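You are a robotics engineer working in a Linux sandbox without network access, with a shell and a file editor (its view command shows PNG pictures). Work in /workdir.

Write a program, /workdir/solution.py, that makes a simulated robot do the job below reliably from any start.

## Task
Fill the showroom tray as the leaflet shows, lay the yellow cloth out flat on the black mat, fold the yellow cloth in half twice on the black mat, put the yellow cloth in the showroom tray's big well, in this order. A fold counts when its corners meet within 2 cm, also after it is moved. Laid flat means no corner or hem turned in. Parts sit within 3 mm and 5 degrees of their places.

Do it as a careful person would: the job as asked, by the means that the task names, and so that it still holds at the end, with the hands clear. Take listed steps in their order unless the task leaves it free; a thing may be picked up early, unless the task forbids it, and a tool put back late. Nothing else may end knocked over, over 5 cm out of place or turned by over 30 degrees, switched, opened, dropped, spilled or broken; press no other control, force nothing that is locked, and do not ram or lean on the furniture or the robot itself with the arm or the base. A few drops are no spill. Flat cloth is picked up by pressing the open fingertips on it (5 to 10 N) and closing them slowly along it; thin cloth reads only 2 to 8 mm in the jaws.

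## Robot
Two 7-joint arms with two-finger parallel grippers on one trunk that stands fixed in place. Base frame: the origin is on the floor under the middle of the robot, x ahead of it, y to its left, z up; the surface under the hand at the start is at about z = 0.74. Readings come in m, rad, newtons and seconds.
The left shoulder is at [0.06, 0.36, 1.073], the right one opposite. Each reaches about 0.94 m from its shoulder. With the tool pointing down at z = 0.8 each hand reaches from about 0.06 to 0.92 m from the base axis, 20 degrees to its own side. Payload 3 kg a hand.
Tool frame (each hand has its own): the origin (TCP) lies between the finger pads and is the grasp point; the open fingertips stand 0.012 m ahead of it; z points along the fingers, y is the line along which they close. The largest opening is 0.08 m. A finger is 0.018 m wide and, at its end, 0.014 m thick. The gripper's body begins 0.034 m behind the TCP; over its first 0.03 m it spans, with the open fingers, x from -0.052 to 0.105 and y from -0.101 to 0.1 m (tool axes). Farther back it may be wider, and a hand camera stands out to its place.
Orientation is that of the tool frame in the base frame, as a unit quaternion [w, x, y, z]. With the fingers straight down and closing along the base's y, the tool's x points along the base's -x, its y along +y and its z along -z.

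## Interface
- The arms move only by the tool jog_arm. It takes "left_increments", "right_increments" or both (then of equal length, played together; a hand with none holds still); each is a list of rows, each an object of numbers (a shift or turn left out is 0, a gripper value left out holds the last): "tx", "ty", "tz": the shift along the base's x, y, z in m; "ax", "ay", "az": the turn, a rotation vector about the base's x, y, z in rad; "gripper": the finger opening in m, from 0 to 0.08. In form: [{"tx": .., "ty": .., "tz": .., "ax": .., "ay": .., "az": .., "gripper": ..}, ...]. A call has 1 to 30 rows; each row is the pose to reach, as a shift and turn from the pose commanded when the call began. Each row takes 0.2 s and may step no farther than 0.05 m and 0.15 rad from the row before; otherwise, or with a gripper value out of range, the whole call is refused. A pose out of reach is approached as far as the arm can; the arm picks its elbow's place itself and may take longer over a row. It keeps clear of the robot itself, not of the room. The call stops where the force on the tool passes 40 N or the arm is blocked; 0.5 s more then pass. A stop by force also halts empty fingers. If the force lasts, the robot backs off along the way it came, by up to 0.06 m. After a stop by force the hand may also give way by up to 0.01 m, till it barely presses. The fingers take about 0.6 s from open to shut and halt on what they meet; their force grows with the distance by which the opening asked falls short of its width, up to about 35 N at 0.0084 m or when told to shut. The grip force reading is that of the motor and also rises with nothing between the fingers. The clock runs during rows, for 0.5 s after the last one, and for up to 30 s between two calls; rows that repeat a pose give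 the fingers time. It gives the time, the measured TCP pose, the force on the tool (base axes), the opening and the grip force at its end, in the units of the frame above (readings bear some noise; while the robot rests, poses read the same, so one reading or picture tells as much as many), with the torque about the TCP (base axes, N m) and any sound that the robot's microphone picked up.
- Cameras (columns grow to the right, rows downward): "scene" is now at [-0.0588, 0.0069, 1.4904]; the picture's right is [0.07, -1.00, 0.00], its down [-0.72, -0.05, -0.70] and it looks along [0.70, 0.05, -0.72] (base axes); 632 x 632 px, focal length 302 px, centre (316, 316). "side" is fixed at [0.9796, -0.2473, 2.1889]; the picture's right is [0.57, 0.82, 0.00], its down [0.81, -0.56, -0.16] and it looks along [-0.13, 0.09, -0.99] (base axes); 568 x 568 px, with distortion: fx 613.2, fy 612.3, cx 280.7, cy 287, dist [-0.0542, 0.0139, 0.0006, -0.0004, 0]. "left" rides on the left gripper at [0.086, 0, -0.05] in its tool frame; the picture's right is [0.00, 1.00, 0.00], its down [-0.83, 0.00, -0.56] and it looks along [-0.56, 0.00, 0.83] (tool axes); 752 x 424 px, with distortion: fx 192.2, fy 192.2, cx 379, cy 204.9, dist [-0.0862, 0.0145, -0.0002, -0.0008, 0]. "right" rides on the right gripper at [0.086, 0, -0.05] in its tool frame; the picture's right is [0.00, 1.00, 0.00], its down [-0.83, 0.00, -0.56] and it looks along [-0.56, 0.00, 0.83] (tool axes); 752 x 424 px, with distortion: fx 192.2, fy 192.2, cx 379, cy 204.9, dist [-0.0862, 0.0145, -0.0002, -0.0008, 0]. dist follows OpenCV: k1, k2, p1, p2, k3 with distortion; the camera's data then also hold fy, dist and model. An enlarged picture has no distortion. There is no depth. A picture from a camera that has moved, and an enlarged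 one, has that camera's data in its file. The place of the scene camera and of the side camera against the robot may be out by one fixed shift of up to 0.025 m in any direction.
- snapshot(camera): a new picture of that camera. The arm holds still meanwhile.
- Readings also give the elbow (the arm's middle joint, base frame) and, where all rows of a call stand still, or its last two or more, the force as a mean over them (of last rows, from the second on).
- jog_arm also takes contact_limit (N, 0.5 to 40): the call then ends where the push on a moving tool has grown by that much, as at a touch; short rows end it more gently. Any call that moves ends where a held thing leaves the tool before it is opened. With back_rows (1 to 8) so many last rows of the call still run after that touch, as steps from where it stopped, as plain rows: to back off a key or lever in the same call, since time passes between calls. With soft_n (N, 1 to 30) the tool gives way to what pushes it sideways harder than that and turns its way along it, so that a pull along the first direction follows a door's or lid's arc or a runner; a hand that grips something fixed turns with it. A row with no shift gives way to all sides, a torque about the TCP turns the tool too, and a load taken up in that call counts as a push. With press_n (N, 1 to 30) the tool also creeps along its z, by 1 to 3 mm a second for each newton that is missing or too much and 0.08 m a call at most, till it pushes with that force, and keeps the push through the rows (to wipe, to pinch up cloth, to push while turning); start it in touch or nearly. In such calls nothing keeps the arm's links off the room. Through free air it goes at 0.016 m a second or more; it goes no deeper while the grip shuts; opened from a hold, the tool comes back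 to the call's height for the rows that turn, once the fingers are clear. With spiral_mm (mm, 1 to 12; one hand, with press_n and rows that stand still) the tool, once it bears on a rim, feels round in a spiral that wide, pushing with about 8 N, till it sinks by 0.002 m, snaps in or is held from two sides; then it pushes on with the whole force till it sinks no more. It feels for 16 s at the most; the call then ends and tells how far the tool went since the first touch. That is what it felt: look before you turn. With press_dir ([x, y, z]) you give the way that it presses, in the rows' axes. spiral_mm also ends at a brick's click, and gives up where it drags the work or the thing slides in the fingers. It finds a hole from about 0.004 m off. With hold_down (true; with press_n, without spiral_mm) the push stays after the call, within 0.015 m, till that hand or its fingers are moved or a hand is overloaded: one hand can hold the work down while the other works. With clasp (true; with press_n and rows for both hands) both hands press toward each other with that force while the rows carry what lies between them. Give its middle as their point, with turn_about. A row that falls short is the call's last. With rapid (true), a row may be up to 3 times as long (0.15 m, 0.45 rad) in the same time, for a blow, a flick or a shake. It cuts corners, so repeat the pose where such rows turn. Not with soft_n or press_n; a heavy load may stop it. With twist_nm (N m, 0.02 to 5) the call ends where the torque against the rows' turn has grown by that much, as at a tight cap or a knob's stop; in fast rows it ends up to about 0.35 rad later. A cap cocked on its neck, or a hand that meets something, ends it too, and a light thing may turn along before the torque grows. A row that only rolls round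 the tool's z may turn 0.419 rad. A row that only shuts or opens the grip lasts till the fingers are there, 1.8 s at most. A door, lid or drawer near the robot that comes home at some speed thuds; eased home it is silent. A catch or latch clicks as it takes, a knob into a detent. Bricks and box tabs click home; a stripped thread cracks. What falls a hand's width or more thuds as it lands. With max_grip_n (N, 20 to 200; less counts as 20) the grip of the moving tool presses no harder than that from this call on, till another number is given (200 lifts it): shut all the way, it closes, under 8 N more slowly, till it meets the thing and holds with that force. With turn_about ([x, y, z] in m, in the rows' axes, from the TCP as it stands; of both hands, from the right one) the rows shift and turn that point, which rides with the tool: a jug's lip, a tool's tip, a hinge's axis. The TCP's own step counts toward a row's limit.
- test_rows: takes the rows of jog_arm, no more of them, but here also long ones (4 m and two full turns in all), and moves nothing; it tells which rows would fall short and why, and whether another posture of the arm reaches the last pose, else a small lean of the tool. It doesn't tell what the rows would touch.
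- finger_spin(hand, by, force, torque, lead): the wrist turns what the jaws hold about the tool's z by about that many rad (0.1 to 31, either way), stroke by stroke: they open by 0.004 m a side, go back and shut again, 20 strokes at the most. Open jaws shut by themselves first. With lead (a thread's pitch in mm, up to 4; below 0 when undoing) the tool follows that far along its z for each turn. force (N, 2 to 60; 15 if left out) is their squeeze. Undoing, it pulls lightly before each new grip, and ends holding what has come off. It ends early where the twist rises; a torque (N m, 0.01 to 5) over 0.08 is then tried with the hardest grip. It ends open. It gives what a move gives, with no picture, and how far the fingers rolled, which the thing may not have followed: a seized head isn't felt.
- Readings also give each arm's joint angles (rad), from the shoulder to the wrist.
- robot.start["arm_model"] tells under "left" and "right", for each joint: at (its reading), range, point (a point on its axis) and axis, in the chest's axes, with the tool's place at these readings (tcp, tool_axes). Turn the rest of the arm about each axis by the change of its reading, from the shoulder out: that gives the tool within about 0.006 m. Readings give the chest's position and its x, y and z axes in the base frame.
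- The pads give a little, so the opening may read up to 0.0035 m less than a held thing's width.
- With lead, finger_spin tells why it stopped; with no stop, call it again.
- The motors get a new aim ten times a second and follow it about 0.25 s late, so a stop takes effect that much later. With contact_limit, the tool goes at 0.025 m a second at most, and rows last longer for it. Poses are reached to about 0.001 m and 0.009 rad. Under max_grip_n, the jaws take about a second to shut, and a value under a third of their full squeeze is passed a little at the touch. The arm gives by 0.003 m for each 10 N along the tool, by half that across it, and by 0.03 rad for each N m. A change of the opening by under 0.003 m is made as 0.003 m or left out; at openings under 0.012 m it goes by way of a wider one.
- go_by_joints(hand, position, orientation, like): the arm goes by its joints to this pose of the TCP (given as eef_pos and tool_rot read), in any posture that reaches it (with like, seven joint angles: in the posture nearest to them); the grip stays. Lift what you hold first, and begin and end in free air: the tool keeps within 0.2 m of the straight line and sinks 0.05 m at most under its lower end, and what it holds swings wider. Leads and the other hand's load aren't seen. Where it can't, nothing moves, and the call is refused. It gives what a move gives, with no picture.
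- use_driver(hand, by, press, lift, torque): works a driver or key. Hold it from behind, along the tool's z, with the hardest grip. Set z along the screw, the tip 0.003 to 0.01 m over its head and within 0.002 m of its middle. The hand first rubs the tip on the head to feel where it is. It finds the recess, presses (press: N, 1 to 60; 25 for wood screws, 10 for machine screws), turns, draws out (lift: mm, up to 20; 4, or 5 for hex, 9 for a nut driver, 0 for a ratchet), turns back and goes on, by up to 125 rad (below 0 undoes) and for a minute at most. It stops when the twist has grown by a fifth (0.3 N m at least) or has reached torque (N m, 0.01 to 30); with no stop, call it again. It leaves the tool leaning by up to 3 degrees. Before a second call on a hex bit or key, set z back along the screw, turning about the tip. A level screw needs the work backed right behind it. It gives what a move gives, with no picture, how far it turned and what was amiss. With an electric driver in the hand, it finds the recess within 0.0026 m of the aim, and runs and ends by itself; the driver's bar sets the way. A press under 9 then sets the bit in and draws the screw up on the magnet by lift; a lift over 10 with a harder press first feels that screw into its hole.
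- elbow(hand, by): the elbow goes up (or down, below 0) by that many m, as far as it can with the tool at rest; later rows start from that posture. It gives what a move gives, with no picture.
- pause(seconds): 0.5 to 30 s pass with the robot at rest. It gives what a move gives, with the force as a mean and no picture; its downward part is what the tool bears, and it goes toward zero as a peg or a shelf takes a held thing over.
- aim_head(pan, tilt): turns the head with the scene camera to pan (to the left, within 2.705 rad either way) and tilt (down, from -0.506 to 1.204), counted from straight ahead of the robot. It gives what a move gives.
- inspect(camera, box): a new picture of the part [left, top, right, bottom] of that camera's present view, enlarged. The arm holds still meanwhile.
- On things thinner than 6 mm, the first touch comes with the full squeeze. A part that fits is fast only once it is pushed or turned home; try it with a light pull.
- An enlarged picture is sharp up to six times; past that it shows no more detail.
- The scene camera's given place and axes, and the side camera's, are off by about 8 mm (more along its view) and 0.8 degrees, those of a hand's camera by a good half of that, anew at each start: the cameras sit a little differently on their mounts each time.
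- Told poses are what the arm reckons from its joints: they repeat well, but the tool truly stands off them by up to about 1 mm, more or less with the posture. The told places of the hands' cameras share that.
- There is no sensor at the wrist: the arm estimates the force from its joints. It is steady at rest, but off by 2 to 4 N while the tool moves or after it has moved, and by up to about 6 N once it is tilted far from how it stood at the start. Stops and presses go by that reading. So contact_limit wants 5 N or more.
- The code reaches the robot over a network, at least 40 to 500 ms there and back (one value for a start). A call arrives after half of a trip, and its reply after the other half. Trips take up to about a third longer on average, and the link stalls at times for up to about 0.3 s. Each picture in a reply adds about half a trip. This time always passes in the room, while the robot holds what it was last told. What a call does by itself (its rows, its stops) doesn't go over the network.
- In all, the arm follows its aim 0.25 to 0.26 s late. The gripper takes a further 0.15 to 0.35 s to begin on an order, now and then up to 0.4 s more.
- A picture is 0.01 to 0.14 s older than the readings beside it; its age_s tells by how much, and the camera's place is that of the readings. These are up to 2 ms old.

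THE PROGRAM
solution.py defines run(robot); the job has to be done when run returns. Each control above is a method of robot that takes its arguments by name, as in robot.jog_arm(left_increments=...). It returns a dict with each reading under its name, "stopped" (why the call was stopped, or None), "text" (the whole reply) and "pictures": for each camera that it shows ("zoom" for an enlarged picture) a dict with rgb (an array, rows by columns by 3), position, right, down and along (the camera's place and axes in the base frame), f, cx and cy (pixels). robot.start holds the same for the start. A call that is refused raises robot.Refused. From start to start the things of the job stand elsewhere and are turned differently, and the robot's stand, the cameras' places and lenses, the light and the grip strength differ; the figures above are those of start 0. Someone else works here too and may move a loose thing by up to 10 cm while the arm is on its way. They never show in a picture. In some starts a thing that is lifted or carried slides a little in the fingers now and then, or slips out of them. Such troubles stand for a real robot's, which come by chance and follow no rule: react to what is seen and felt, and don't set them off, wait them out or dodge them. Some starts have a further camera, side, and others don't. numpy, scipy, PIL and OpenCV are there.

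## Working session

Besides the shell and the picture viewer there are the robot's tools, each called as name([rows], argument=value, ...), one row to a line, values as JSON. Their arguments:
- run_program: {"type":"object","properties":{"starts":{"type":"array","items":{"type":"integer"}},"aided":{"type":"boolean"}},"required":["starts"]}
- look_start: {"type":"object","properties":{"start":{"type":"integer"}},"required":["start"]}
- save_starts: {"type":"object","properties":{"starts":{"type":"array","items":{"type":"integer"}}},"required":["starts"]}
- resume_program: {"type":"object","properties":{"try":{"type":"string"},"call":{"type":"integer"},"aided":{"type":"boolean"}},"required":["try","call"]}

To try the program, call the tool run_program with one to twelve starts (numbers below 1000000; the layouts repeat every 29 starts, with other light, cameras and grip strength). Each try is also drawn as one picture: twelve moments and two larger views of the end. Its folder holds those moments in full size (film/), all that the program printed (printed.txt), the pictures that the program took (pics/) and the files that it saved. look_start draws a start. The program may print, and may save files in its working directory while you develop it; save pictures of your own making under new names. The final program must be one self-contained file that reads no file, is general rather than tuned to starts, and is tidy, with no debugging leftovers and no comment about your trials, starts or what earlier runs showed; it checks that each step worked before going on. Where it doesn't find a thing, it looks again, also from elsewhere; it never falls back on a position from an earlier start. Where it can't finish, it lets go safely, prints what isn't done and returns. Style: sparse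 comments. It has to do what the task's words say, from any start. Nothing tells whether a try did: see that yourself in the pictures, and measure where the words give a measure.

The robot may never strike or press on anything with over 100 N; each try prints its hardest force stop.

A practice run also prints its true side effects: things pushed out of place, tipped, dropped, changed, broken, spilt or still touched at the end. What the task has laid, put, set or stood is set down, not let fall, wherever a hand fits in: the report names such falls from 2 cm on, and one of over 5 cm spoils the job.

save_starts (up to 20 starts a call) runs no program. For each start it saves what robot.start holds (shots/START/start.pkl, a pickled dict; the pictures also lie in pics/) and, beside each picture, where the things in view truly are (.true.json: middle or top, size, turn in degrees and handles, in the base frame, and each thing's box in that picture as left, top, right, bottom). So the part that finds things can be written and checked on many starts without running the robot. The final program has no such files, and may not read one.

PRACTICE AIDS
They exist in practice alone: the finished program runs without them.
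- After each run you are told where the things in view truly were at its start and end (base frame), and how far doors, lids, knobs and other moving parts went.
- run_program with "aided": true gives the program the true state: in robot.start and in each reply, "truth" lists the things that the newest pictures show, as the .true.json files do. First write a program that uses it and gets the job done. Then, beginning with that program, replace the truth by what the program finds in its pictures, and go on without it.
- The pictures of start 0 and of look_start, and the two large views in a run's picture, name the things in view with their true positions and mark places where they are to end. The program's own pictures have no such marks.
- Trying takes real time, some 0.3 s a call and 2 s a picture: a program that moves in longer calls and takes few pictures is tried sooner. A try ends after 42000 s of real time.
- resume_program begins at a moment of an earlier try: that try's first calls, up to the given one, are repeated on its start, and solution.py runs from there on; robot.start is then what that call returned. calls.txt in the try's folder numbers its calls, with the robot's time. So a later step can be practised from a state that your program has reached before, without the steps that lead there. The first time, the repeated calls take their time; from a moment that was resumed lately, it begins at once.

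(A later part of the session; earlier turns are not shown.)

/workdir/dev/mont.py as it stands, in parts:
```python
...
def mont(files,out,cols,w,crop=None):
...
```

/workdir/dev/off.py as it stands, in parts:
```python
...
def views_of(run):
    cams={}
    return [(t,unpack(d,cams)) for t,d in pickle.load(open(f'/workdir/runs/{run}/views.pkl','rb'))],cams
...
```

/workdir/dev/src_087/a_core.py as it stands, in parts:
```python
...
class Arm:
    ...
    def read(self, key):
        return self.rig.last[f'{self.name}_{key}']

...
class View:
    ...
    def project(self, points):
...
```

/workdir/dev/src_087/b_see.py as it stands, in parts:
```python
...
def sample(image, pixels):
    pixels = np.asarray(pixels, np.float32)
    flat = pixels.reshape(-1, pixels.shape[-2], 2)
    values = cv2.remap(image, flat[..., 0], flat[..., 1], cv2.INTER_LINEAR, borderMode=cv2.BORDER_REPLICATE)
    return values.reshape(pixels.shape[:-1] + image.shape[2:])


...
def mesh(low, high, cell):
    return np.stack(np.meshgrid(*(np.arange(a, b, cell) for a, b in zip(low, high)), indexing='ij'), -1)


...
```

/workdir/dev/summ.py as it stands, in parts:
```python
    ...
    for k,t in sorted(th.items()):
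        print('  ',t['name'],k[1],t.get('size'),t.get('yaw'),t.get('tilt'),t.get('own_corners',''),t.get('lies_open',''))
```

run_program(starts=[157,158,159,160,161,162,163,164], aided=true)

```text
start 157: the program ran to its end; ended at 2015 s after 925 calls; force stops 0; side effects: none; picture: runs/088_start157/film.png
truly, at the start (base frame, m): small cleaner bottle middle [0.675, -0.047, 0.78], turned -23.0 degrees; round watch charger middle [0.564, -0.108, 0.746], turned 147.0 degrees; green watch head middle [0.689, -0.187, 0.745], turned -74.0 degrees; green strap pack middle [0.779, 0.038, 0.772], turned 165.0 degrees; round watch charger middle [0.561, -0.201, 0.746], turned -45.0 degrees; purple watch head middle [0.692, -0.124, 0.745], turned -135.0 degrees; purple strap pack middle [0.887, -0.051, 0.772], turned 115.0 degrees; round watch charger middle [0.859, -0.161, 0.746], turned -10.0 degrees; orange watch head middle [0.598, -0.045, 0.745], turned -88.0 degrees; orange strap pack middle [0.768, -0.112, 0.772], turned -32.0 degrees; round watch charger middle [0.786, -0.031, 0.746], turned 142.0 degrees; red watch head middle [0.617, -0.193, 0.745], turned -6.0 degrees; red strap pack middle [0.694, 0.007, 0.772], turned 11.0 degrees; yellow cloth middle [0.765, 0.223, 0.76], its own corners [[0.764, 0.312, 0.743], [0.74, 0.228, 0.745], [0.705, 0.127, 0.743], [0.696, 0.256, 0.745]], 27% lying open; black mat top [0.73, 0.24, 0.742], turned -90.0 degrees; showroom tray's big well top [0.638, -0.335, 0.748], turned -90.0 degrees
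truly, at the end (base frame, m): small cleaner bottle middle [0.848, -0.475, 0.788], turned -23.0 degrees; round watch charger middle [0.848, -0.276, 0.754], turned 148.0 degrees; green watch head middle [0.77, -0.281, 0.753], turned -90.0 degrees; green strap pack middle [0.574, -0.471, 0.78], turned 90.0 degrees; round watch charger middle [0.848, -0.325, 0.754], turned -45.0 degrees; purple watch head middle [0.77, -0.344, 0.753], turned -91.0 degrees; purple strap pack middle [0.618, -0.471, 0.78], turned -90.0 degrees; round watch charger middle [0.848, -0.375, 0.754], turned -70.0 degrees; orange watch head middle [0.77, -0.406, 0.753], turned -89.0 degrees; orange strap pack middle [0.662, -0.471, 0.78], turned -90.0 degrees; round watch charger middle [0.848, -0.425, 0.754], turned 113.0 degrees; red watch head middle [0.77, -0.468, 0.753], turned -90.0 degrees; red strap pack middle [0.706, -0.471, 0.78], turned 90.0 degrees; yellow cloth middle [0.566, 0.206, 0.724], its own corners [[0.686, 0.067, 0.744], [0.522, 0.078, 0.653], [0.509, 0.337, 0.649], [0.663, 0.323, 0.743]], 68% lying open; black mat top [0.73, 0.24, 0.742], turned -90.0 degrees; showroom tray's big well top [0.638, -0.335, 0.748], turned -90.0 degrees
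Trouble('limit')

start 158: the program ran to its end; ended at 1785 s after 860 calls; force stops 0; side effects: none; picture: runs/088_start158/film.png
truly, at the start (base frame, m): small cleaner bottle middle [0.728, -0.032, 0.78], turned 70.0 degrees; round watch charger middle [0.652, 0.029, 0.746], turned 143.0 degrees; green watch head middle [0.772, -0.157, 0.745], turned -107.0 degrees; green strap pack middle [0.622, -0.032, 0.772], turned -97.0 degrees; round watch charger middle [0.702, -0.098, 0.746], turned -140.0 degrees; purple watch head middle [0.859, -0.155, 0.745], turned -162.0 degrees; purple strap pack middle [0.55, -0.029, 0.772], turned -80.0 degrees; round watch charger middle [0.6, -0.19, 0.746], turned 139.0 degrees; orange watch head middle [0.83, -0.012, 0.745], turned 32.0 degrees; orange strap pack middle [0.844, -0.074, 0.772], turned -45.0 degrees; round watch charger middle [0.622, -0.125, 0.746], turned 53.0 degrees; red watch head middle [0.695, -0.198, 0.745], turned -59.0 degrees; red strap pack middle [0.557, -0.1, 0.772], turned 92.0 degrees; yellow cloth middle [0.744, 0.268, 0.759], its own corners [[0.758, 0.366, 0.743], [0.746, 0.276, 0.742], [0.699, 0.153, 0.743], [0.683, 0.314, 0.746]], 27% lying open; black mat top [0.73, 0.24, 0.742], turned -90.0 degrees; showroom tray's big well top [0.638, -0.335, 0.748], turned -90.0 degrees
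truly, at the end (base frame, m): small cleaner bottle middle [0.848, -0.474, 0.788], turned 70.0 degrees; round watch charger middle [0.848, -0.375, 0.754], turned -172.0 degrees; green watch head middle [0.77, -0.281, 0.753], turned -90.0 degrees; green strap pack middle [0.574, -0.47, 0.78], turned -90.0 degrees; round watch charger middle [0.848, -0.324, 0.754], turned 55.0 degrees; purple watch head middle [0.77, -0.343, 0.753], turned -90.0 degrees; purple strap pack middle [0.618, -0.469, 0.78], turned -90.0 degrees; round watch charger middle [0.848, -0.275, 0.754], turned 154.0 degrees; orange watch head middle [0.77, -0.406, 0.753], turned -90.0 degrees; orange strap pack middle [0.662, -0.469, 0.78], turned 90.0 degrees; round watch charger middle [0.848, -0.425, 0.754], turned -142.0 degrees; red watch head middle [0.77, -0.468, 0.753], turned -90.0 degrees; red strap pack middle [0.706, -0.47, 0.78], turned 90.0 degrees; yellow cloth middle [0.766, 0.024, 0.744], its own corners [[0.767, -0.161, 0.75], [0.644, 0.063, 0.753], [0.812, 0.205, 0.751], [0.692, -0.02, 0.757]], 53% lying open; black mat top [0.73, 0.24, 0.742], turned -90.0 degrees; showroom tray's big well top [0.638, -0.335, 0.748], turned -90.0 degrees
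Trouble('limit')

start 159: the program ran to its end; ended at 854 s after 454 calls; force stops 0; side effects: none; picture: runs/088_start159/film.png
truly, at the start (base frame, m): small cleaner bottle middle [0.621, -0.054, 0.78], turned 127.0 degrees; round watch charger middle [0.776, -0.05, 0.746], turned -115.0 degrees; green watch head middle [0.676, -0.255, 0.745], turned -96.0 degrees; green strap pack middle [0.536, -0.237, 0.772], turned -166.0 degrees; round watch charger middle [0.689, -0.026, 0.746], turned -85.0 degrees; purple watch head middle [0.82, -0.216, 0.745], turned 52.0 degrees; purple strap pack middle [0.69, -0.082, 0.772], turned 6.0 degrees; round watch charger middle [0.747, -0.227, 0.746], turned 96.0 degrees; orange watch head middle [0.67, -0.164, 0.745], turned -96.0 degrees; orange strap pack middle [0.849, -0.054, 0.772], turned 22.0 degrees; round watch charger middle [0.856, -0.138, 0.746], turned -130.0 degrees; red watch head middle [0.564, -0.166, 0.745], turned -177.0 degrees; red strap pack middle [0.582, -0.116, 0.772], turned -7.0 degrees; yellow cloth middle [0.736, 0.245, 0.759], its own corners [[0.75, 0.33, 0.743], [0.72, 0.248, 0.743], [0.691, 0.119, 0.743], [0.673, 0.286, 0.75]], 27% lying open; black mat top [0.73, 0.19, 0.742], turned -90.0 degrees; showroom tray's big well top [0.638, -0.385, 0.748], turned -90.0 degrees
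truly, at the end (base frame, m): small cleaner bottle middle [0.847, -0.525, 0.788], turned 127.0 degrees; round watch charger middle [0.848, -0.476, 0.754], turned -146.0 degrees; green watch head middle [0.77, -0.332, 0.753], turned -90.0 degrees; green strap pack middle [0.574, -0.521, 0.78], turned -90.0 degrees; round watch charger middle [0.848, -0.375, 0.754], turned -25.0 degrees; purple watch head middle [0.77, -0.394, 0.753], turned -90.0 degrees; purple strap pack middle [0.617, -0.52, 0.78], turned -90.0 degrees; round watch charger middle [0.848, -0.325, 0.754], turned 96.0 degrees; orange watch head middle [0.77, -0.456, 0.753], turned -89.0 degrees; orange strap pack middle [0.662, -0.52, 0.78], turned 90.0 degrees; round watch charger middle [0.848, -0.426, 0.754], turned 155.0 degrees; red watch head middle [0.77, -0.518, 0.753], turned -90.0 degrees; red strap pack middle [0.707, -0.52, 0.78], turned -90.0 degrees; yellow cloth middle [0.648, -0.383, 0.753], its own corners [[0.722, -0.339, 0.754], [0.72, -0.348, 0.765], [0.722, -0.344, 0.766], [0.722, -0.346, 0.763]], 25% lying open; black mat top [0.73, 0.19, 0.742], turned -90.0 degrees; showroom tray's big well top [0.638, -0.385, 0.748], turned -90.0 degrees
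done

start 160: the program ran to its end; ended at 1632 s after 720 calls; force stops 1, the hardest at 57 N; side effects: none; picture: runs/088_start160/film.png
truly, at the start (base frame, m): small cleaner bottle middle [0.631, 0.114, 0.78], turned -155.0 degrees; round watch charger middle [0.526, -0.002, 0.746], turned 114.0 degrees; green watch head middle [0.729, -0.092, 0.745], turned -85.0 degrees; green strap pack middle [0.642, -0.013, 0.772], turned 122.0 degrees; round watch charger middle [0.72, 0.128, 0.746], turned 61.0 degrees; purple watch head middle [0.832, 0.003, 0.745], turned -72.0 degrees; purple strap pack middle [0.771, 0.07, 0.772], turned 1.0 degrees; round watch charger middle [0.609, 0.054, 0.746], turned -53.0 degrees; orange watch head middle [0.648, -0.088, 0.745], turned 81.0 degrees; orange strap pack middle [0.858, 0.112, 0.772], turned 80.0 degrees; round watch charger middle [0.729, -0.012, 0.746], turned 17.0 degrees; red watch head middle [0.683, 0.05, 0.745], turned 167.0 degrees; red strap pack middle [0.788, -0.076, 0.772], turned 166.0 degrees; yellow cloth middle [0.728, 0.35, 0.76], its own corners [[0.74, 0.44, 0.743], [0.725, 0.348, 0.742], [0.663, 0.23, 0.743], [0.685, 0.408, 0.747]], 27% lying open; black mat top [0.73, 0.34, 0.742], turned -90.0 degrees; showroom tray's big well top [0.638, -0.235, 0.748], turned -90.0 degrees
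truly, at the end (base frame, m): small cleaner bottle middle [0.848, -0.375, 0.788], turned -155.0 degrees; round watch charger middle [0.848, -0.174, 0.754], turned 114.0 degrees; green watch head middle [0.771, -0.181, 0.753], turned -90.0 degrees; green strap pack middle [0.575, -0.369, 0.78], turned 90.0 degrees; round watch charger middle [0.848, -0.224, 0.754], turned 15.0 degrees; purple watch head middle [0.77, -0.244, 0.753], turned -90.0 degrees; purple strap pack middle [0.619, -0.37, 0.78], turned -90.0 degrees; round watch charger middle [0.848, -0.275, 0.754], turned -38.0 degrees; orange watch head middle [0.771, -0.306, 0.753], turned -90.0 degrees; orange strap pack middle [0.663, -0.37, 0.78], turned 90.0 degrees; round watch charger middle [0.848, -0.326, 0.756], turned 15.0 degrees; red watch head middle [0.77, -0.369, 0.753], turned -90.0 degrees; red strap pack middle [0.707, -0.37, 0.78], turned -90.0 degrees; yellow cloth middle [0.644, -0.234, 0.754], its own corners [[0.721, -0.186, 0.753], [0.713, -0.184, 0.754], [0.711, -0.185, 0.755], [0.722, -0.192, 0.753]], 25% lying open; black mat top [0.73, 0.34, 0.742], turned -90.0 degrees; showroom tray's big well top [0.638, -0.235, 0.748], turned -90.0 degrees
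done

start 161: the program ran to its end; ended at 809 s after 435 calls; force stops 0; side effects: none; picture: runs/088_start161/film.png
truly, at the start (base frame, m): small cleaner bottle middle [0.596, -0.121, 0.78], turned 139.0 degrees; round watch charger middle [0.568, -0.215, 0.746], turned -52.0 degrees; green watch head middle [0.72, -0.276, 0.745], turned -95.0 degrees; green strap pack middle [0.66, -0.167, 0.772], turned -8.0 degrees; round watch charger middle [0.783, -0.161, 0.746], turned 133.0 degrees; purple watch head middle [0.654, -0.084, 0.745], turned 106.0 degrees; purple strap pack middle [0.716, -0.129, 0.772], turned -176.0 degrees; round watch charger middle [0.868, -0.238, 0.746], turned -79.0 degrees; orange watch head middle [0.863, -0.123, 0.745], turned -88.0 degrees; orange strap pack middle [0.772, -0.086, 0.772], turned 12.0 degrees; round watch charger middle [0.573, -0.302, 0.746], turned -62.0 degrees; red watch head middle [0.646, -0.271, 0.745], turned 135.0 degrees; red strap pack middle [0.71, -0.19, 0.772], turned 80.0 degrees; yellow cloth middle [0.782, 0.144, 0.76], its own corners [[0.809, 0.24, 0.743], [0.756, 0.169, 0.743], [0.695, 0.069, 0.743], [0.708, 0.1, 0.743]], 22% lying open; black mat top [0.73, 0.14, 0.742], turned -90.0 degrees; showroom tray's big well top [0.638, -0.435, 0.748], turned -90.0 degrees
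truly, at the end (base frame, m): small cleaner bottle middle [0.848, -0.575, 0.788], turned 138.0 degrees; round watch charger middle [0.848, -0.474, 0.754], turned -113.0 degrees; green watch head middle [0.771, -0.382, 0.753], turned -90.0 degrees; green strap pack middle [0.575, -0.57, 0.78], turned -90.0 degrees; round watch charger middle [0.848, -0.525, 0.754], turned -32.0 degrees; purple watch head middle [0.771, -0.444, 0.753], turned -90.0 degrees; purple strap pack middle [0.619, -0.57, 0.78], turned -90.0 degrees; round watch charger middle [0.848, -0.424, 0.754], turned -109.0 degrees; orange watch head middle [0.769, -0.505, 0.753], turned -90.0 degrees; orange strap pack middle [0.662, -0.569, 0.78], turned 90.0 degrees; round watch charger middle [0.848, -0.375, 0.754], turned -48.0 degrees; red watch head middle [0.771, -0.568, 0.753], turned -90.0 degrees; red strap pack middle [0.707, -0.57, 0.78], turned 89.0 degrees; yellow cloth middle [0.645, -0.435, 0.753], its own corners [[0.719, -0.38, 0.753], [0.723, -0.389, 0.753], [0.712, -0.384, 0.753], [0.71, -0.389, 0.752]], 26% lying open; black mat top [0.73, 0.14, 0.742], turned -90.0 degrees; showroom tray's big well top [0.638, -0.435, 0.748], turned -90.0 degrees
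done

start 162: the program ran to its end; ended at 414 s after 255 calls; force stops 0; side effects: none; picture: runs/088_start162/film.png
truly, at the start (base frame, m): small cleaner bottle middle [0.906, -0.16, 0.78], turned 15.0 degrees; round watch charger middle [0.638, -0.015, 0.746], turned 114.0 degrees; green watch head middle [0.669, -0.243, 0.745], turned -82.0 degrees; green strap pack middle [0.615, -0.084, 0.772], turned -110.0 degrees; round watch charger middle [0.79, -0.057, 0.746], turned -72.0 degrees; purple watch head middle [0.83, -0.139, 0.745], turned -172.0 degrees; purple strap pack middle [0.732, -0.094, 0.772], turned -59.0 degrees; round watch charger middle [0.678, -0.112, 0.746], turned 176.0 degrees; orange watch head middle [0.752, -0.18, 0.745], turned 63.0 degrees; orange strap pack middle [0.901, -0.097, 0.772], turned 146.0 degrees; round watch charger middle [0.559, -0.076, 0.746], turned 95.0 degrees; red watch head middle [0.679, -0.18, 0.745], turned -171.0 degrees; red strap pack middle [0.826, -0.207, 0.772], turned -38.0 degrees; yellow cloth middle [0.728, 0.203, 0.759], its own corners [[0.746, 0.3, 0.743], [0.713, 0.228, 0.743], [0.667, 0.086, 0.743], [0.656, 0.227, 0.747]], 27% lying open; black mat top [0.73, 0.19, 0.742], turned -90.0 degrees; showroom tray's big well top [0.638, -0.385, 0.748], turned -90.0 degrees
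truly, at the end (base frame, m): small cleaner bottle middle [0.906, -0.16, 0.78], turned 15.0 degrees; round watch charger middle [0.849, -0.325, 0.754], turned 173.0 degrees; green watch head middle [0.771, -0.332, 0.753], turned -90.0 degrees; green strap pack middle [0.639, -0.384, 0.78], turned -120.0 degrees; round watch charger middle [0.849, -0.426, 0.754], turned -147.0 degrees; purple watch head middle [0.715, -0.345, 0.764], turned 0.0 degrees; purple strap pack middle [0.583, -0.439, 0.78], turned -60.0 degrees; round watch charger middle [0.848, -0.475, 0.754], turned 101.0 degrees; orange watch head middle [0.77, -0.456, 0.753], turned -90.0 degrees; orange strap pack middle [0.901, -0.097, 0.772], turned 146.0 degrees; round watch charger middle [0.849, -0.376, 0.754], turned 94.0 degrees; red watch head middle [0.77, -0.519, 0.753], turned -90.0 degrees; red strap pack middle [0.583, -0.33, 0.78], turned -30.0 degrees; yellow cloth middle [0.728, 0.203, 0.759], its own corners [[0.746, 0.3, 0.743], [0.713, 0.228, 0.743], [0.667, 0.086, 0.743], [0.656, 0.227, 0.747]], 27% lying open; black mat top [0.73, 0.19, 0.742], turned -90.0 degrees; showroom tray's big well top [0.638, -0.385, 0.748], turned -90.0 degrees
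Trouble('not found: purple watch head')

start 163: the program ran to its end; ended at 1417 s after 601 calls; force stops 0; side effects: none; picture: runs/088_start163/film.png
truly, at the start (base frame, m): small cleaner bottle middle [0.543, -0.011, 0.78], turned -9.0 degrees; round watch charger middle [0.583, -0.109, 0.746], turned -171.0 degrees; green watch head middle [0.754, -0.189, 0.745], turned -84.0 degrees; green strap pack middle [0.752, -0.136, 0.772], turned -10.0 degrees; round watch charger middle [0.671, -0.198, 0.746], turned 59.0 degrees; purple watch head middle [0.899, -0.163, 0.745], turned -111.0 degrees; purple strap pack middle [0.733, -0.005, 0.772], turned 12.0 degrees; round watch charger middle [0.635, 0.034, 0.746], turned -9.0 degrees; orange watch head middle [0.658, -0.131, 0.745], turned 97.0 degrees; orange strap pack middle [0.802, -0.084, 0.772], turned -3.0 degrees; round watch charger middle [0.873, -0.051, 0.746], turned 94.0 degrees; red watch head middle [0.624, -0.03, 0.745], turned 129.0 degrees; red strap pack middle [0.55, 0.047, 0.773], turned -23.0 degrees; yellow cloth middle [0.774, 0.256, 0.762], its own corners [[0.805, 0.35, 0.743], [0.804, 0.256, 0.743], [0.715, 0.13, 0.743], [0.704, 0.281, 0.761]], 24% lying open; black mat top [0.73, 0.24, 0.742], turned -90.0 degrees; showroom tray's big well top [0.638, -0.335, 0.748], turned -90.0 degrees
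truly, at the end (base frame, m): small cleaner bottle middle [0.847, -0.475, 0.788], turned -9.0 degrees; round watch charger middle [0.849, -0.275, 0.754], turned -171.0 degrees; green watch head middle [0.77, -0.282, 0.753], turned -90.0 degrees; green strap pack middle [0.574, -0.47, 0.78], turned 90.0 degrees; round watch charger middle [0.848, -0.325, 0.754], turned 134.0 degrees; purple watch head middle [0.769, -0.343, 0.753], turned -90.0 degrees; purple strap pack middle [0.618, -0.47, 0.78], turned 90.0 degrees; round watch charger middle [0.848, -0.375, 0.754], turned 142.0 degrees; orange watch head middle [0.77, -0.406, 0.753], turned -90.0 degrees; orange strap pack middle [0.662, -0.47, 0.78], turned -90.0 degrees; round watch charger middle [0.849, -0.425, 0.754], turned 4.0 degrees; red watch head middle [0.77, -0.468, 0.753], turned -90.0 degrees; red strap pack middle [0.706, -0.47, 0.78], turned 90.0 degrees; yellow cloth middle [0.646, -0.346, 0.753], its own corners [[0.705, -0.274, 0.749], [0.696, -0.281, 0.758], [0.695, -0.277, 0.756], [0.705, -0.274, 0.751]], 26% lying open; black mat top [0.73, 0.24, 0.742], turned -90.0 degrees; showroom tray's big well top [0.638, -0.335, 0.748], turned -90.0 degrees
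done

start 164: the program ran to its end; ended at 1211 s after 564 calls; force stops 1, the hardest at 40 N; side effects: none; picture: runs/088_start164/film.png
truly, at the start (base frame, m): small cleaner bottle middle [0.609, -0.029, 0.78], turned 157.0 degrees; round watch charger middle [0.826, -0.169, 0.746], turned 31.0 degrees; green watch head middle [0.708, -0.24, 0.745], turned -86.0 degrees; green strap pack middle [0.754, -0.155, 0.772], turned -38.0 degrees; round watch charger middle [0.689, -0.085, 0.746], turned -61.0 degrees; purple watch head middle [0.626, -0.103, 0.745], turned -92.0 degrees; purple strap pack middle [0.689, -0.153, 0.772], turned 107.0 degrees; round watch charger middle [0.552, -0.104, 0.746], turned 155.0 degrees; orange watch head middle [0.571, -0.171, 0.745], turned -92.0 degrees; orange strap pack middle [0.873, -0.111, 0.772], turned -171.0 degrees; round watch charger middle [0.816, -0.237, 0.746], turned 160.0 degrees; red watch head middle [0.648, -0.214, 0.745], turned 173.0 degrees; red strap pack middle [0.802, -0.061, 0.772], turned -152.0 degrees; yellow cloth middle [0.71, 0.222, 0.761], its own corners [[0.738, 0.298, 0.743], [0.691, 0.224, 0.743], [0.661, 0.117, 0.743], [0.657, 0.27, 0.743]], 27% lying open; black mat top [0.73, 0.19, 0.742], turned -90.0 degrees; showroom tray's big well top [0.638, -0.385, 0.748], turned -90.0 degrees
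truly, at the end (base frame, m): small cleaner bottle middle [0.847, -0.526, 0.788], turned 157.0 degrees; round watch charger middle [0.848, -0.475, 0.754], turned -133.0 degrees; green watch head middle [0.771, -0.331, 0.753], turned -90.0 degrees; green strap pack middle [0.573, -0.52, 0.78], turned -91.0 degrees; round watch charger middle [0.847, -0.425, 0.754], turned -60.0 degrees; purple watch head middle [0.77, -0.394, 0.753], turned -90.0 degrees; purple strap pack middle [0.619, -0.52, 0.78], turned 90.0 degrees; round watch charger middle [0.848, -0.376, 0.754], turned 124.0 degrees; orange watch head middle [0.769, -0.456, 0.753], turned -90.0 degrees; orange strap pack middle [0.662, -0.52, 0.78], turned 90.0 degrees; round watch charger middle [0.848, -0.324, 0.754], turned -170.0 degrees; red watch head middle [0.77, -0.518, 0.753], turned -91.0 degrees; red strap pack middle [0.706, -0.52, 0.78], turned 90.0 degrees; yellow cloth middle [0.655, -0.4, 0.757], its own corners [[0.702, -0.319, 0.749], [0.707, -0.338, 0.751], [0.709, -0.338, 0.755], [0.71, -0.355, 0.762]], 22% lying open; black mat top [0.73, 0.19, 0.742], turned -90.0 degrees; showroom tray's big well top [0.638, -0.385, 0.748], turned -90.0 degrees
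done
```

```bash
cd /workdir; python3 dev/s.py 088; tail -n 32 runs/088_start162/log.txt | cut -c1-220
```

```text
== 088_start157 17 moves 483 TRAY FILLED
31% move 33% 55% 81% 79% move 104% Fonce@689 Fagain [803: 660,162 gap 9] shove [832: 560,173 gap 13] shove [857: 555,173 gap 13] stow [915: 661,-331 gap 10] fetch 25% LOST 22% 32% fetch 50% 75% 81% move 105% Fonce@1286 Fagain [1403: 661,159 gap 16] shove [1432: 560,178 gap 15] stow [1487: 644,-333 gap 15] fetch 44% 51% 43% 68% 73% move 102% smooth move 102% 92% 76% move 105% 81% 70% if len(STUCK) >= LIMIT[0]: raise Trouble('limit') <run_path>.Trouble: limit
== 088_start158 15 moves 455 TRAY FILLED
31% move 33% 62% 79% move 103% smooth 92% 82% move 105% move 105% Fonce@744 Fagain [854: 661,163 gap 12] shove [882: 591,166 gap 17] shove [906: 559,173 gap 19] move 23% 49% move 48% 58% 65% 68% 63% 53% 66% move 102% smooth 92% 83% 77% move 104% move 105% Fonce@1485 Fagain [1591: 663,164 gap 17] shove [1618: 559,179 gap 20] stow [1668: 645,-333 gap 16] fetch 41% 57% if len(STUCK) >= LIMIT[0]: raise Trouble('limit') <run_path>.Trouble: limit
== 088_start159 16 moves 466 TRAY FILLED
31% 60% 92% 79% move 103% move 104% Fonce@654 Fagain [766: 664,119 gap 7] shove [796: 560,142 gap 13] stow [852: 645,-383 gap 14]
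== 088_start160 18 moves 578 TRAY FILLED
31% move 33% 55% 50% 60% 72% 77% move 103% Fonce@935 move 103% Fonce@961 Fagain [1081: 678,277 gap 12] shove [1112: 591,290 gap 13] shove [1137: 583,289 gap 15] shove [1162: 579,289 gap 15] shove [1191: 572,281 gap 16] shove [1215: 569,281 gap 15] move fetch 32% 71% 79% move 102% Fonce@1390 move <[1405.5] stopped in row 9 (left hand): the force on the tool passed its limit at 57 N (the readings are from a> 102% Fonce@1417 Fagain [1544: 671,279 gap 13] shove [1574: 560,301 gap 14] stow [1629: 643,-234 gap 13]
== 088_start161 20 moves 486 TRAY FILLED
26% 84% 80% move 103% Fonce@614 Fagain [726: 666,108 gap 14] shove [753: 561,126 gap 15] stow [807: 644,-436 gap 13]
== 088_start162 11 moves 
LOST raise Trouble('not found: ' + ', '.join(str(Thing(kind, colour, UP)) for kind, colour in missing)) <run_path>.Trouble: not found: purple watch head
== 088_start163 17 moves 624 TRAY FILLED
30% move 28% move 32% 39% move 36% 54% move 63% 77% move 99% smooth move 99% smooth <[1016.4] left hand out of reach, approached as far as the arm can: row 4 (row 4: the arm is stretched; short b> 101% 81% move 105% Fonce@1106 Fagain [1239: 662,170 gap 18] shove [1271: 597,178 gap 14] shove [1300: 573,182 gap 16] shove [1327: 562,184 gap 19] shove [1356: 559,185 gap 19] stow [1414: 644,-347 gap 15]
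== 088_start164 17 moves 560 TRAY FILLED
30% 40% 47% fetch 46% <[738.1] stopped in row 7 (left hand): the force on the tool passed its limit at 40 N (the readings are from af> 67% move 89% 95% 82% move 105% Fonce@924 Fagain [1044: 664,109 gap 25] shove [1074: 596,118 gap 21] shove [1101: 582,117 gap 14] shove [1127: 565,120 gap 24] shove [1154: 550,123 gap 25] stow [1208: 658,-400 gap 39]
299 MOVE right orange watch head [ 0.753  -0.1807] yaw -3.6 pitch 0.2 0.2 -> [ 0.7693 -0.4567  0.7671 -0.0025]
316   hand: shift [ 0.5  0.2 -0.4] err [-0.1 -0.   0.2] yaw 0 tilt 0/1 s0.67 w 0.0319 TRUE slide [ 1. -0.  0.]
319   lowered orange watch head [-0.0003 -0.0009  0.0025] [0. 0.]
   [322.4] stopped in row 4 (right hand): the force on the tool changed by as much as was asked; the commanded pose now lies on the row's line, as far along as the tool got
322   lowered orange watch head [0.0004 0.0005 0.0029] [0. 0.]
326   lowered orange watch head [-0.0006  0.0005  0.0002] [-1.  0.]
328   down: [0.7 0.7] err [-0.2 -0.9  0.9] yaw -1 tilt 0/0 s0.64 true-goal [-0.5  0.7 -0.9] -90.0
328 MOVE right purple strap pack [ 0.733  -0.0945] yaw -4.2 pitch 0.0 0.0 -> [ 0.5835 -0.4403  0.8004 -4.1888]
352   hand: shift [ 0.5  0.  -0.3] err [-0.6 -0.6  0.2] yaw 180 tilt 0/0 s0.77 w 0.0216 TRUE slide [0. 1. 0.]
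358   lowered purple strap pack [-0.0003  0.0004  0.    ] [0. 0.]
361   down: [0.8 0.1] err [-0.1 -0.8  0.4] yaw -180 tilt 0/0 s0.74 true-goal [-0.5  1.3 -0.4] -60.0
361 MOVE right purple watch head [ 0.8304 -0.1398] yaw 0.1 pitch 0.5 0.5 -> [ 0.7706 -0.3979  0.7684 -4.7149]
   [383.6] stopped in row 9 (right hand): the held thing left the tool; the commanded pose is now the measured one
384   carry failed purple watch head 0.0273 stopped in row 9 (right hand): the held thing left the tool; the commanded pose is now the measured one
Traceback (most recent call last):
  File "solution.py", line 2374, in guarded
    end = job(robot)
  File "solution.py", line 2460, in job
    rig = Rig(robot); room = Room(rig); fill_tray(room)
                                        ~~~~~~~~~^^^^^^
  File "solution.py", line 2270, in fill_tray
    Filler(room).fill()
    ~~~~~~~~~~~~~~~~~^^
  File "solution.py", line 1612, in fill
    self.make(move)
    ~~~~~~~~~^^^^^^
  File "solution.py", line 1541, in make
    self.refind([part])
    ~~~~~~~~~~~^^^^^^^^
  File "solution.py", line 1424, in refind
    raise Trouble('not found: ' + ', '.join(str(Thing(kind, colour, UP)) for kind, colour in missing))
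<run_path>.Trouble: not found: purple watch head
```

```bash
cd /workdir && grep -h 'LOOK f2' runs/088_*/log.txt | cut -c1-150; cat dev/ends.py; cat dev/vw.py
```

```text
803 LOOK f2 29% at [660 162] sides [137 144 136 143] diag [195 201] dent 0 bulge 7 | open 0.26 gaps [3 5 9 3 7 4] top 0.77 [[577, 119, 746], [576, 120
832 LOOK f2 28% at [560 173] sides [133 144 133 136] diag [189 198] dent 0 bulge 7 | open 0.26 gaps [11  6 13  3 12 11] top 0.763 [[481, 127, 728], [4
857 LOOK f2 27% at [555 173] sides [128 145 132 134] diag [181 200] dent 1 bulge 11 | open 0.25 gaps [11  5 12  5 13  8] top 0.761 [[481, 126, 717], [
915 LOOK f2 25% at [ 661 -331] sides [141 131 140 115] diag [181 192] dent 2 bulge 7 | open 0.24 gaps [ 6  7 10  6  5  6] top 0.787 [[730, -310, 783],
1403 LOOK f2 29% at [661 159] sides [139 140 137 138] diag [192 199] dent 0 bulge 8 | open 0.26 gaps [ 4 13  4 15 12 16] top 0.769 [[581, 124, 760], [
1432 LOOK f2 27% at [560 178] sides [135 141 128 134] diag [185 195] dent 1 bulge 10 | open 0.25 gaps [ 4 12  4 14 11 15] top 0.768 [[476, 145, 727], 
1487 LOOK f2 27% at [ 644 -333] sides [135 141 143 131] diag [193 196] dent 4 bulge 5 | open 0.26 gaps [11  5  8 15  9 11] top 0.768 [[722, -290, 757]
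854 LOOK f2 28% at [661 163] sides [139 143 130 139] diag [190 200] dent 0 bulge 7 | open 0.25 gaps [ 4  7  3 12  9  9] top 0.769 [[579, 124, 754], [5
882 LOOK f2 23% at [591 166] sides [113 148  99 138] diag [171 185] dent 1 bulge 8 | open 0.2 gaps [ 8  5  8 17 10 10] top 0.777 [[513, 127, 746], [52
906 LOOK f2 21% at [559 173] sides [108 147  88 141] diag [170 178] dent 1 bulge 10 | open 0.19 gaps [ 7  5  8 19 11 11] top 0.777 [[479, 146, 744], [
1591 LOOK f2 28% at [663 164] sides [136 144 140 136] diag [194 199] dent 1 bulge 5 | open 0.26 gaps [17  5 11 15 16  7] top 0.769 [[579, 137, 765], [
1618 LOOK f2 27% at [559 179] sides [142 146 132 126] diag [190 195] dent 1 bulge 9 | open 0.25 gaps [20  5 12 16 20  8] top 0.766 [[470, 150, 734], [
1668 LOOK f2 26% at [ 645 -333] sides [138 139 134 131] diag [189 195] dent 1 bulge 9 | open 0.26 gaps [15  6 12 12 16  7] top 0.769 [[722, -289, 758]
766 LOOK f2 28% at [664 119] sides [137 141 141 139] diag [195 199] dent 0 bulge 5 | open 0.27 gaps [7 2 4 5 5 4] top 0.765 [[582, 82, 747], [579, 77,
796 LOOK f2 27% at [560 142] sides [127 142 133 129] diag [181 194] dent 1 bulge 11 | open 0.26 gaps [13  6  7  5  8 11] top 0.761 [[479, 114, 723], [
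852 LOOK f2 26% at [ 645 -383] sides [140 133 135 129] diag [185 194] dent 2 bulge 8 | open 0.25 gaps [14  5  4 11 13  3] top 0.77 [[722, -339, 754], 
1081 LOOK f2 27% at [678 277] sides [141 140 125 137] diag [185 197] dent -0 bulge 7 | open 0.26 gaps [ 5  8  1 12 12  8] top 0.783 [[594, 252, 752], 
1112 LOOK f2 24% at [591 290] sides [141 141  99 137] diag [174 190] dent 2 bulge 11 | open 0.23 gaps [ 4  7  7 13 11  9] top 0.795 [[506, 285, 747], 
1137 LOOK f2 25% at [583 289] sides [136 144  99 137] diag [174 190] dent 2 bulge 10 | open 0.24 gaps [ 5  7  9 15 11 10] top 0.795 [[498, 293, 748], 
1162 LOOK f2 24% at [579 289] sides [140 100 139 131] diag [187 174] dent 1 bulge 8 | open 0.23 gaps [ 6  6  9 15 11 10] top 0.795 [[495, 296, 748], [
1191 LOOK f2 25% at [572 281] sides [138 140 108 137] diag [178 191] dent 3 bulge 8 | open 0.24 gaps [ 4  7  9 16 10 11] top 0.792 [[484, 280, 747], [
1215 LOOK f2 25% at [569 281] sides [137 141 107 136] diag [177 190] dent 2 bulge 9 | open 0.24 gaps [ 4  7  9 15 10 11] top 0.792 [[482, 281, 746], [
1544 LOOK f2 28% at [671 279] sides [135 141 123 144] diag [188 196] dent 1 bulge 11 | open 0.26 gaps [ 9  2 11  8  7 13] top 0.782 [[584, 242, 747], 
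1574 LOOK f2 27% at [560 301] sides [135 138 120 139] diag [183 192] dent 0 bulge 12 | open 0.26 gaps [ 9  2 13  9  7 14] top 0.782 [[476, 265, 728], 
1629 LOOK f2 27% at [ 643 -234] sides [140 134 143 120] diag [185 195] dent 2 bulge 9 | open 0.25 gaps [ 8  2 13  6 10 12] top 0.774 [[721, -186, 753]
726 LOOK f2 28% at [666 108] sides [144 136 126 139] diag [190 196] dent 1 bulge 11 | open 0.26 gaps [13 14  7 14  9 12] top 0.781 [[576, 76, 749], [5
753 LOOK f2 27% at [561 126] sides [143 141 119 136] diag [187 194] dent 1 bulge 12 | open 0.25 gaps [12 15  7 13 11 12] top 0.78 [[471, 94, 740], [47
807 LOOK f2 27% at [ 644 -436] sides [143 141 140 123] diag [190 196] dent 3 bulge 8 | open 0.26 gaps [10 12  5 13  8 13] top 0.769 [[719, -380, 753],
1239 LOOK f2 29% at [662 170] sides [135 144 135 146] diag [197 199] dent 1 bulge 6 | open 0.27 gaps [18  2  7 16 16  7] top 0.763 [[583, 130, 759], [
1271 LOOK f2 26% at [597 178] sides [126 146 105 147] diag [183 190] dent 3 bulge 10 | open 0.23 gaps [14  1  9 14 14  9] top 0.772 [[515, 146, 754], 
1300 LOOK f2 23% at [573 182] sides [114 149  96 147] diag [179 183] dent 2 bulge 9 | open 0.21 gaps [15  3 10 16 14  8] top 0.774 [[496, 150, 754], [
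1327 LOOK f2 23% at [562 184] sides [109 147  96 146] diag [177 181] dent 2 bulge 8 | open 0.2 gaps [19  4  9 18 16  9] top 0.774 [[484, 154, 752], [4
1356 LOOK f2 23% at [559 185] sides [107 150  95 145] diag [177 181] dent 3 bulge 9 | open 0.2 gaps [19  4  9 17 16  9] top 0.774 [[480, 155, 749], [4
1414 LOOK f2 27% at [ 644 -347] sides [139 134 146 115] diag [186 193] dent 2 bulge 10 | open 0.26 gaps [15  5 12  2 13 13] top 0.768 [[705, -274, 749
1044 LOOK f2 28% at [664 109] sides [137 141 141 138] diag [194 200] dent 0 bulge 5 | open 0.27 gaps [13  6  7 25 18 12] top 0.772 [[588, 77, 764], [5
1074 LOOK f2 26% at [596 118] sides [118 144 139 138] diag [187 194] dent 2 bulge 6 | open 0.25 gaps [12  5  4 21 17  9] top 0.769 [[518, 82, 759], [5
1101 LOOK f2 24% at [582 117] sides [120 142 115 134] diag [173 189] dent 2 bulge 7 | open 0.22 gaps [ 7  7  7 14  7 10] top 0.768 [[504, 85, 748], [5
1127 LOOK f2 20% at [565 120] sides [106 149 100 127] diag [166 177] dent 6 bulge 8 | open 0.18 gaps [17  7  6 24 17  9] top 0.775 [[492, 89, 743], [5
1154 LOOK f2 20% at [550 123] sides [ 98 149  99 126] diag [163 174] dent 4 bulge 8 | open 0.18 gaps [18  7  8 25 18 11] top 0.774 [[478, 91, 740], [4
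1208 LOOK f2 24% at [ 658 -400] sides [137 142 130 105] diag [171 190] dent 5 bulge 13 | open 0.22 gaps [20  4 18 39 21 20] top 0.78 [[702, -319, 749]
# montage of the views of given kinds from a batch
import sys, glob, pickle, cv2, numpy as np
batch, keys = sys.argv[1], sys.argv[2].split(','); W = int(sys.argv[3]) if len(sys.argv) > 3 else 300; cols = int(sys.argv[4]) if len(sys.argv) > 4 else 6
ims = []
for r in sorted(glob.glob('runs/%s*' % batch)):
    prev = ''
    for tag, d in pickle.load(open(r + '/views.pkl', 'rb')):
        name = tag.split('/')[0] + ':' + d['name']
        if any(name.startswith(k) for k in keys) or 'after' in keys and prev.startswith('lying') and tag.startswith('view_of'):
            i = cv2.imdecode(d['png'], 1)[..., ::-1]
            if tag.startswith('view_of'):
                m = (i[..., 2] > 90) & (i[..., 0] < 0.55 * i[..., 1]) & (i[..., 1] > 0.75 * i[..., 2]); y, x = map(lambda a: int(np.median(a)), np.nonzero(m)); h = 150
                i = cv2.copyMakeBorder(i, h, h, h, h, 0)[y:y + 2 * h, x:x + 2 * h]
            k = W / max(i.shape[:2]); i = cv2.resize(i, None, fx=k, fy=k, interpolation=cv2.INTER_AREA)[:W, :W]
            i = cv2.copyMakeBorder(i, 0, W - i.shape[0], 0, W - i.shape[1], 0).copy()
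            cv2.putText(i, r.split('start')[1] + ' ' + tag.split('@')[1], (3, 14), 0, 0.5, (0, 0, 255), 1); ims.append(i)
        prev = tag
ims += [0 * ims[0]] * (-len(ims) % cols)
cv2.imwrite('tmp/m1.png', np.vstack([np.hstack(ims[k:k + cols]) for k in range(0, len(ims), cols)])); print(len(ims))
# vw.py RUN t0 t1 [filter] [cols] [w]
exec(open('/workdir/dev/off.py').read())
run=glob.glob('/workdir/runs/'+sys.argv[1]+'*')[0].split('/')[-1] if not os.path.isdir('/workdir/runs/'+sys.argv[1]) else sys.argv[1]
V,cams=views_of(run); ims=[]
for k,(t,v) in enumerate(V):
    T=float(t.split('@')[1])
    if float(sys.argv[2])<=T<=float(sys.argv[3]) and (len(sys.argv)<5 or sys.argv[4] in t):
        im=v.rgb[...,::-1].copy(); cv2.putText(im,f'{k} {t}',(5,25),0,0.8,(0,0,255),2); ims.append(im)
mont(ims,'/workdir/tmp/m1.png',int(sys.argv[5]) if len(sys.argv)>5 else 3,int(sys.argv[6]) if len(sys.argv)>6 else 440); print(len(ims))
```

```bash
cd /workdir && cat > dev/pick.py <<'EOF'
# pick.py BATCH start:t,t start:t ... : rectified top views at these times
exec(open('/workdir/dev/off.py').read())
import re
ims = []; H = float(os.environ.get('H', 0.13)); W = int(os.environ.get('W', 300))
for a in sys.argv[2:]:
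    s, ts = a.split(':'); run = '%s_start%s' % (sys.argv[1], s); V, cams = views_of(run); log = open('/workdir/runs/%s/log.txt' % run).read()
    for t in ts.split(','):
        tag, v = min(((tag, v) for tag, v in V if tag.startswith('view_of')), key=lambda x: abs(float(x[0].split('@')[1]) - float(t)))
        m = min(re.findall(r'(\d+) LOOK f\d \d+% at \[\s*(-?\d+)\s+(-?\d+)\]', log), key=lambda m: abs(float(m[0]) - float(t))); c = np.array([float(m[1]), float(m[2])]) / 1000
        g = mesh(c - H, c + H, 2 * H / W)[::-1, ::-1]
        im = sample(v.rgb, v.project(np.dstack([g, np.full(g.shape[:2], 0.746)])))[..., ::-1].copy()
        f = lambda p: (int((c[1] + H - p[1]) / (2 * H / W)), int((c[0] + H - p[0]) / (2 * H / W)))
        cl = [x for x in (v.things or []) if 'cloth' in x['name']]
        for p in (cl[0]['own_corners'] if cl else []): cv2.circle(im, f(p), 3, (255, 0, 0), 1)
        cv2.putText(im, s + ' ' + t, (3, 14), 0, 0.5, (0, 0, 255), 1); ims.append(im)
mont(ims, '/workdir/tmp/m1.png', int(os.environ.get('C', 5)), W)
EOF
cat dev/off.py; python3 dev/pick.py 088 157:803,857,915,1432,1487 158:854,882,906,1618,1668 160:1081,1112,1215,1544,1629 163:1239,1271,1356,1414 164:1044,1074,1101,1154,1208 161:726
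```

```text
import json,glob,sys,pickle,os,time
sys.path.insert(0,'/workdir')
for _f in sorted(glob.glob('/workdir/src/*.py')): exec(compile(open(_f).read(),_f,'exec'))
from dev.mont import mont
from dev.truth import things as true_things
np.set_printoptions(precision=4,suppress=True,linewidth=170)
class FakeCam:
    def __init__(s,name): s.name=name; s.mount=np.zeros(6); s.gain=np.ones(3); s.arm=None if name=='scene' else name
def unpack(d,cams):
    v=View.__new__(View); vars(v).update({k:x for k,x in d.items() if k not in('png','name','mount','gain')})
    v.rgb=cv2.imdecode(d['png'],1); v.tints={}
    v.camera=cams.setdefault(d['name'],FakeCam(d['name'])); v.saved=(d['mount'],d['gain']); return v
def views_of(run):
    cams={}
    return [(t,unpack(d,cams)) for t,d in pickle.load(open(f'/workdir/runs/{run}/views.pkl','rb'))],cams
def draw(v,things,crop=None):
    im=v.rgb[...,::-1].copy(); S=16
    for t in things:
        for pts in [e[0] for e in t.kind.edges]+t.kind.bodies[1:]:
            h=cv2.convexHull((v.project(t.world(pts))*S).astype(np.int32)); cv2.polylines(im,[h],True,(0,255,255),1,cv2.LINE_AA,4)
    c=cv2.findContours(hand_mask(v),0,1)[0]; cv2.drawContours(im,c,-1,(255,0,255),1)
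    return im
KINDS={'pack':PACK,'head':WATCH,'charger':CHARGER,'bottle':BOTTLE}
def truth_parts(ts):
    out=[]
    for t in ts:
        k=KINDS.get(t['name'].split()[-1])
        if k:
            p=np.array(t['centre']); 
            if t.get('tilt',0)==0 and abs(p[2]-0.74-k.half[2])<0.0011: p[2]=0.74+k.half[2]
            out.append(Thing(k,{CHARGER:'blue',BOTTLE:'sky'}.get(k,t['name'].split()[0]),p,math.radians(t['yaw'])))
    return out
```

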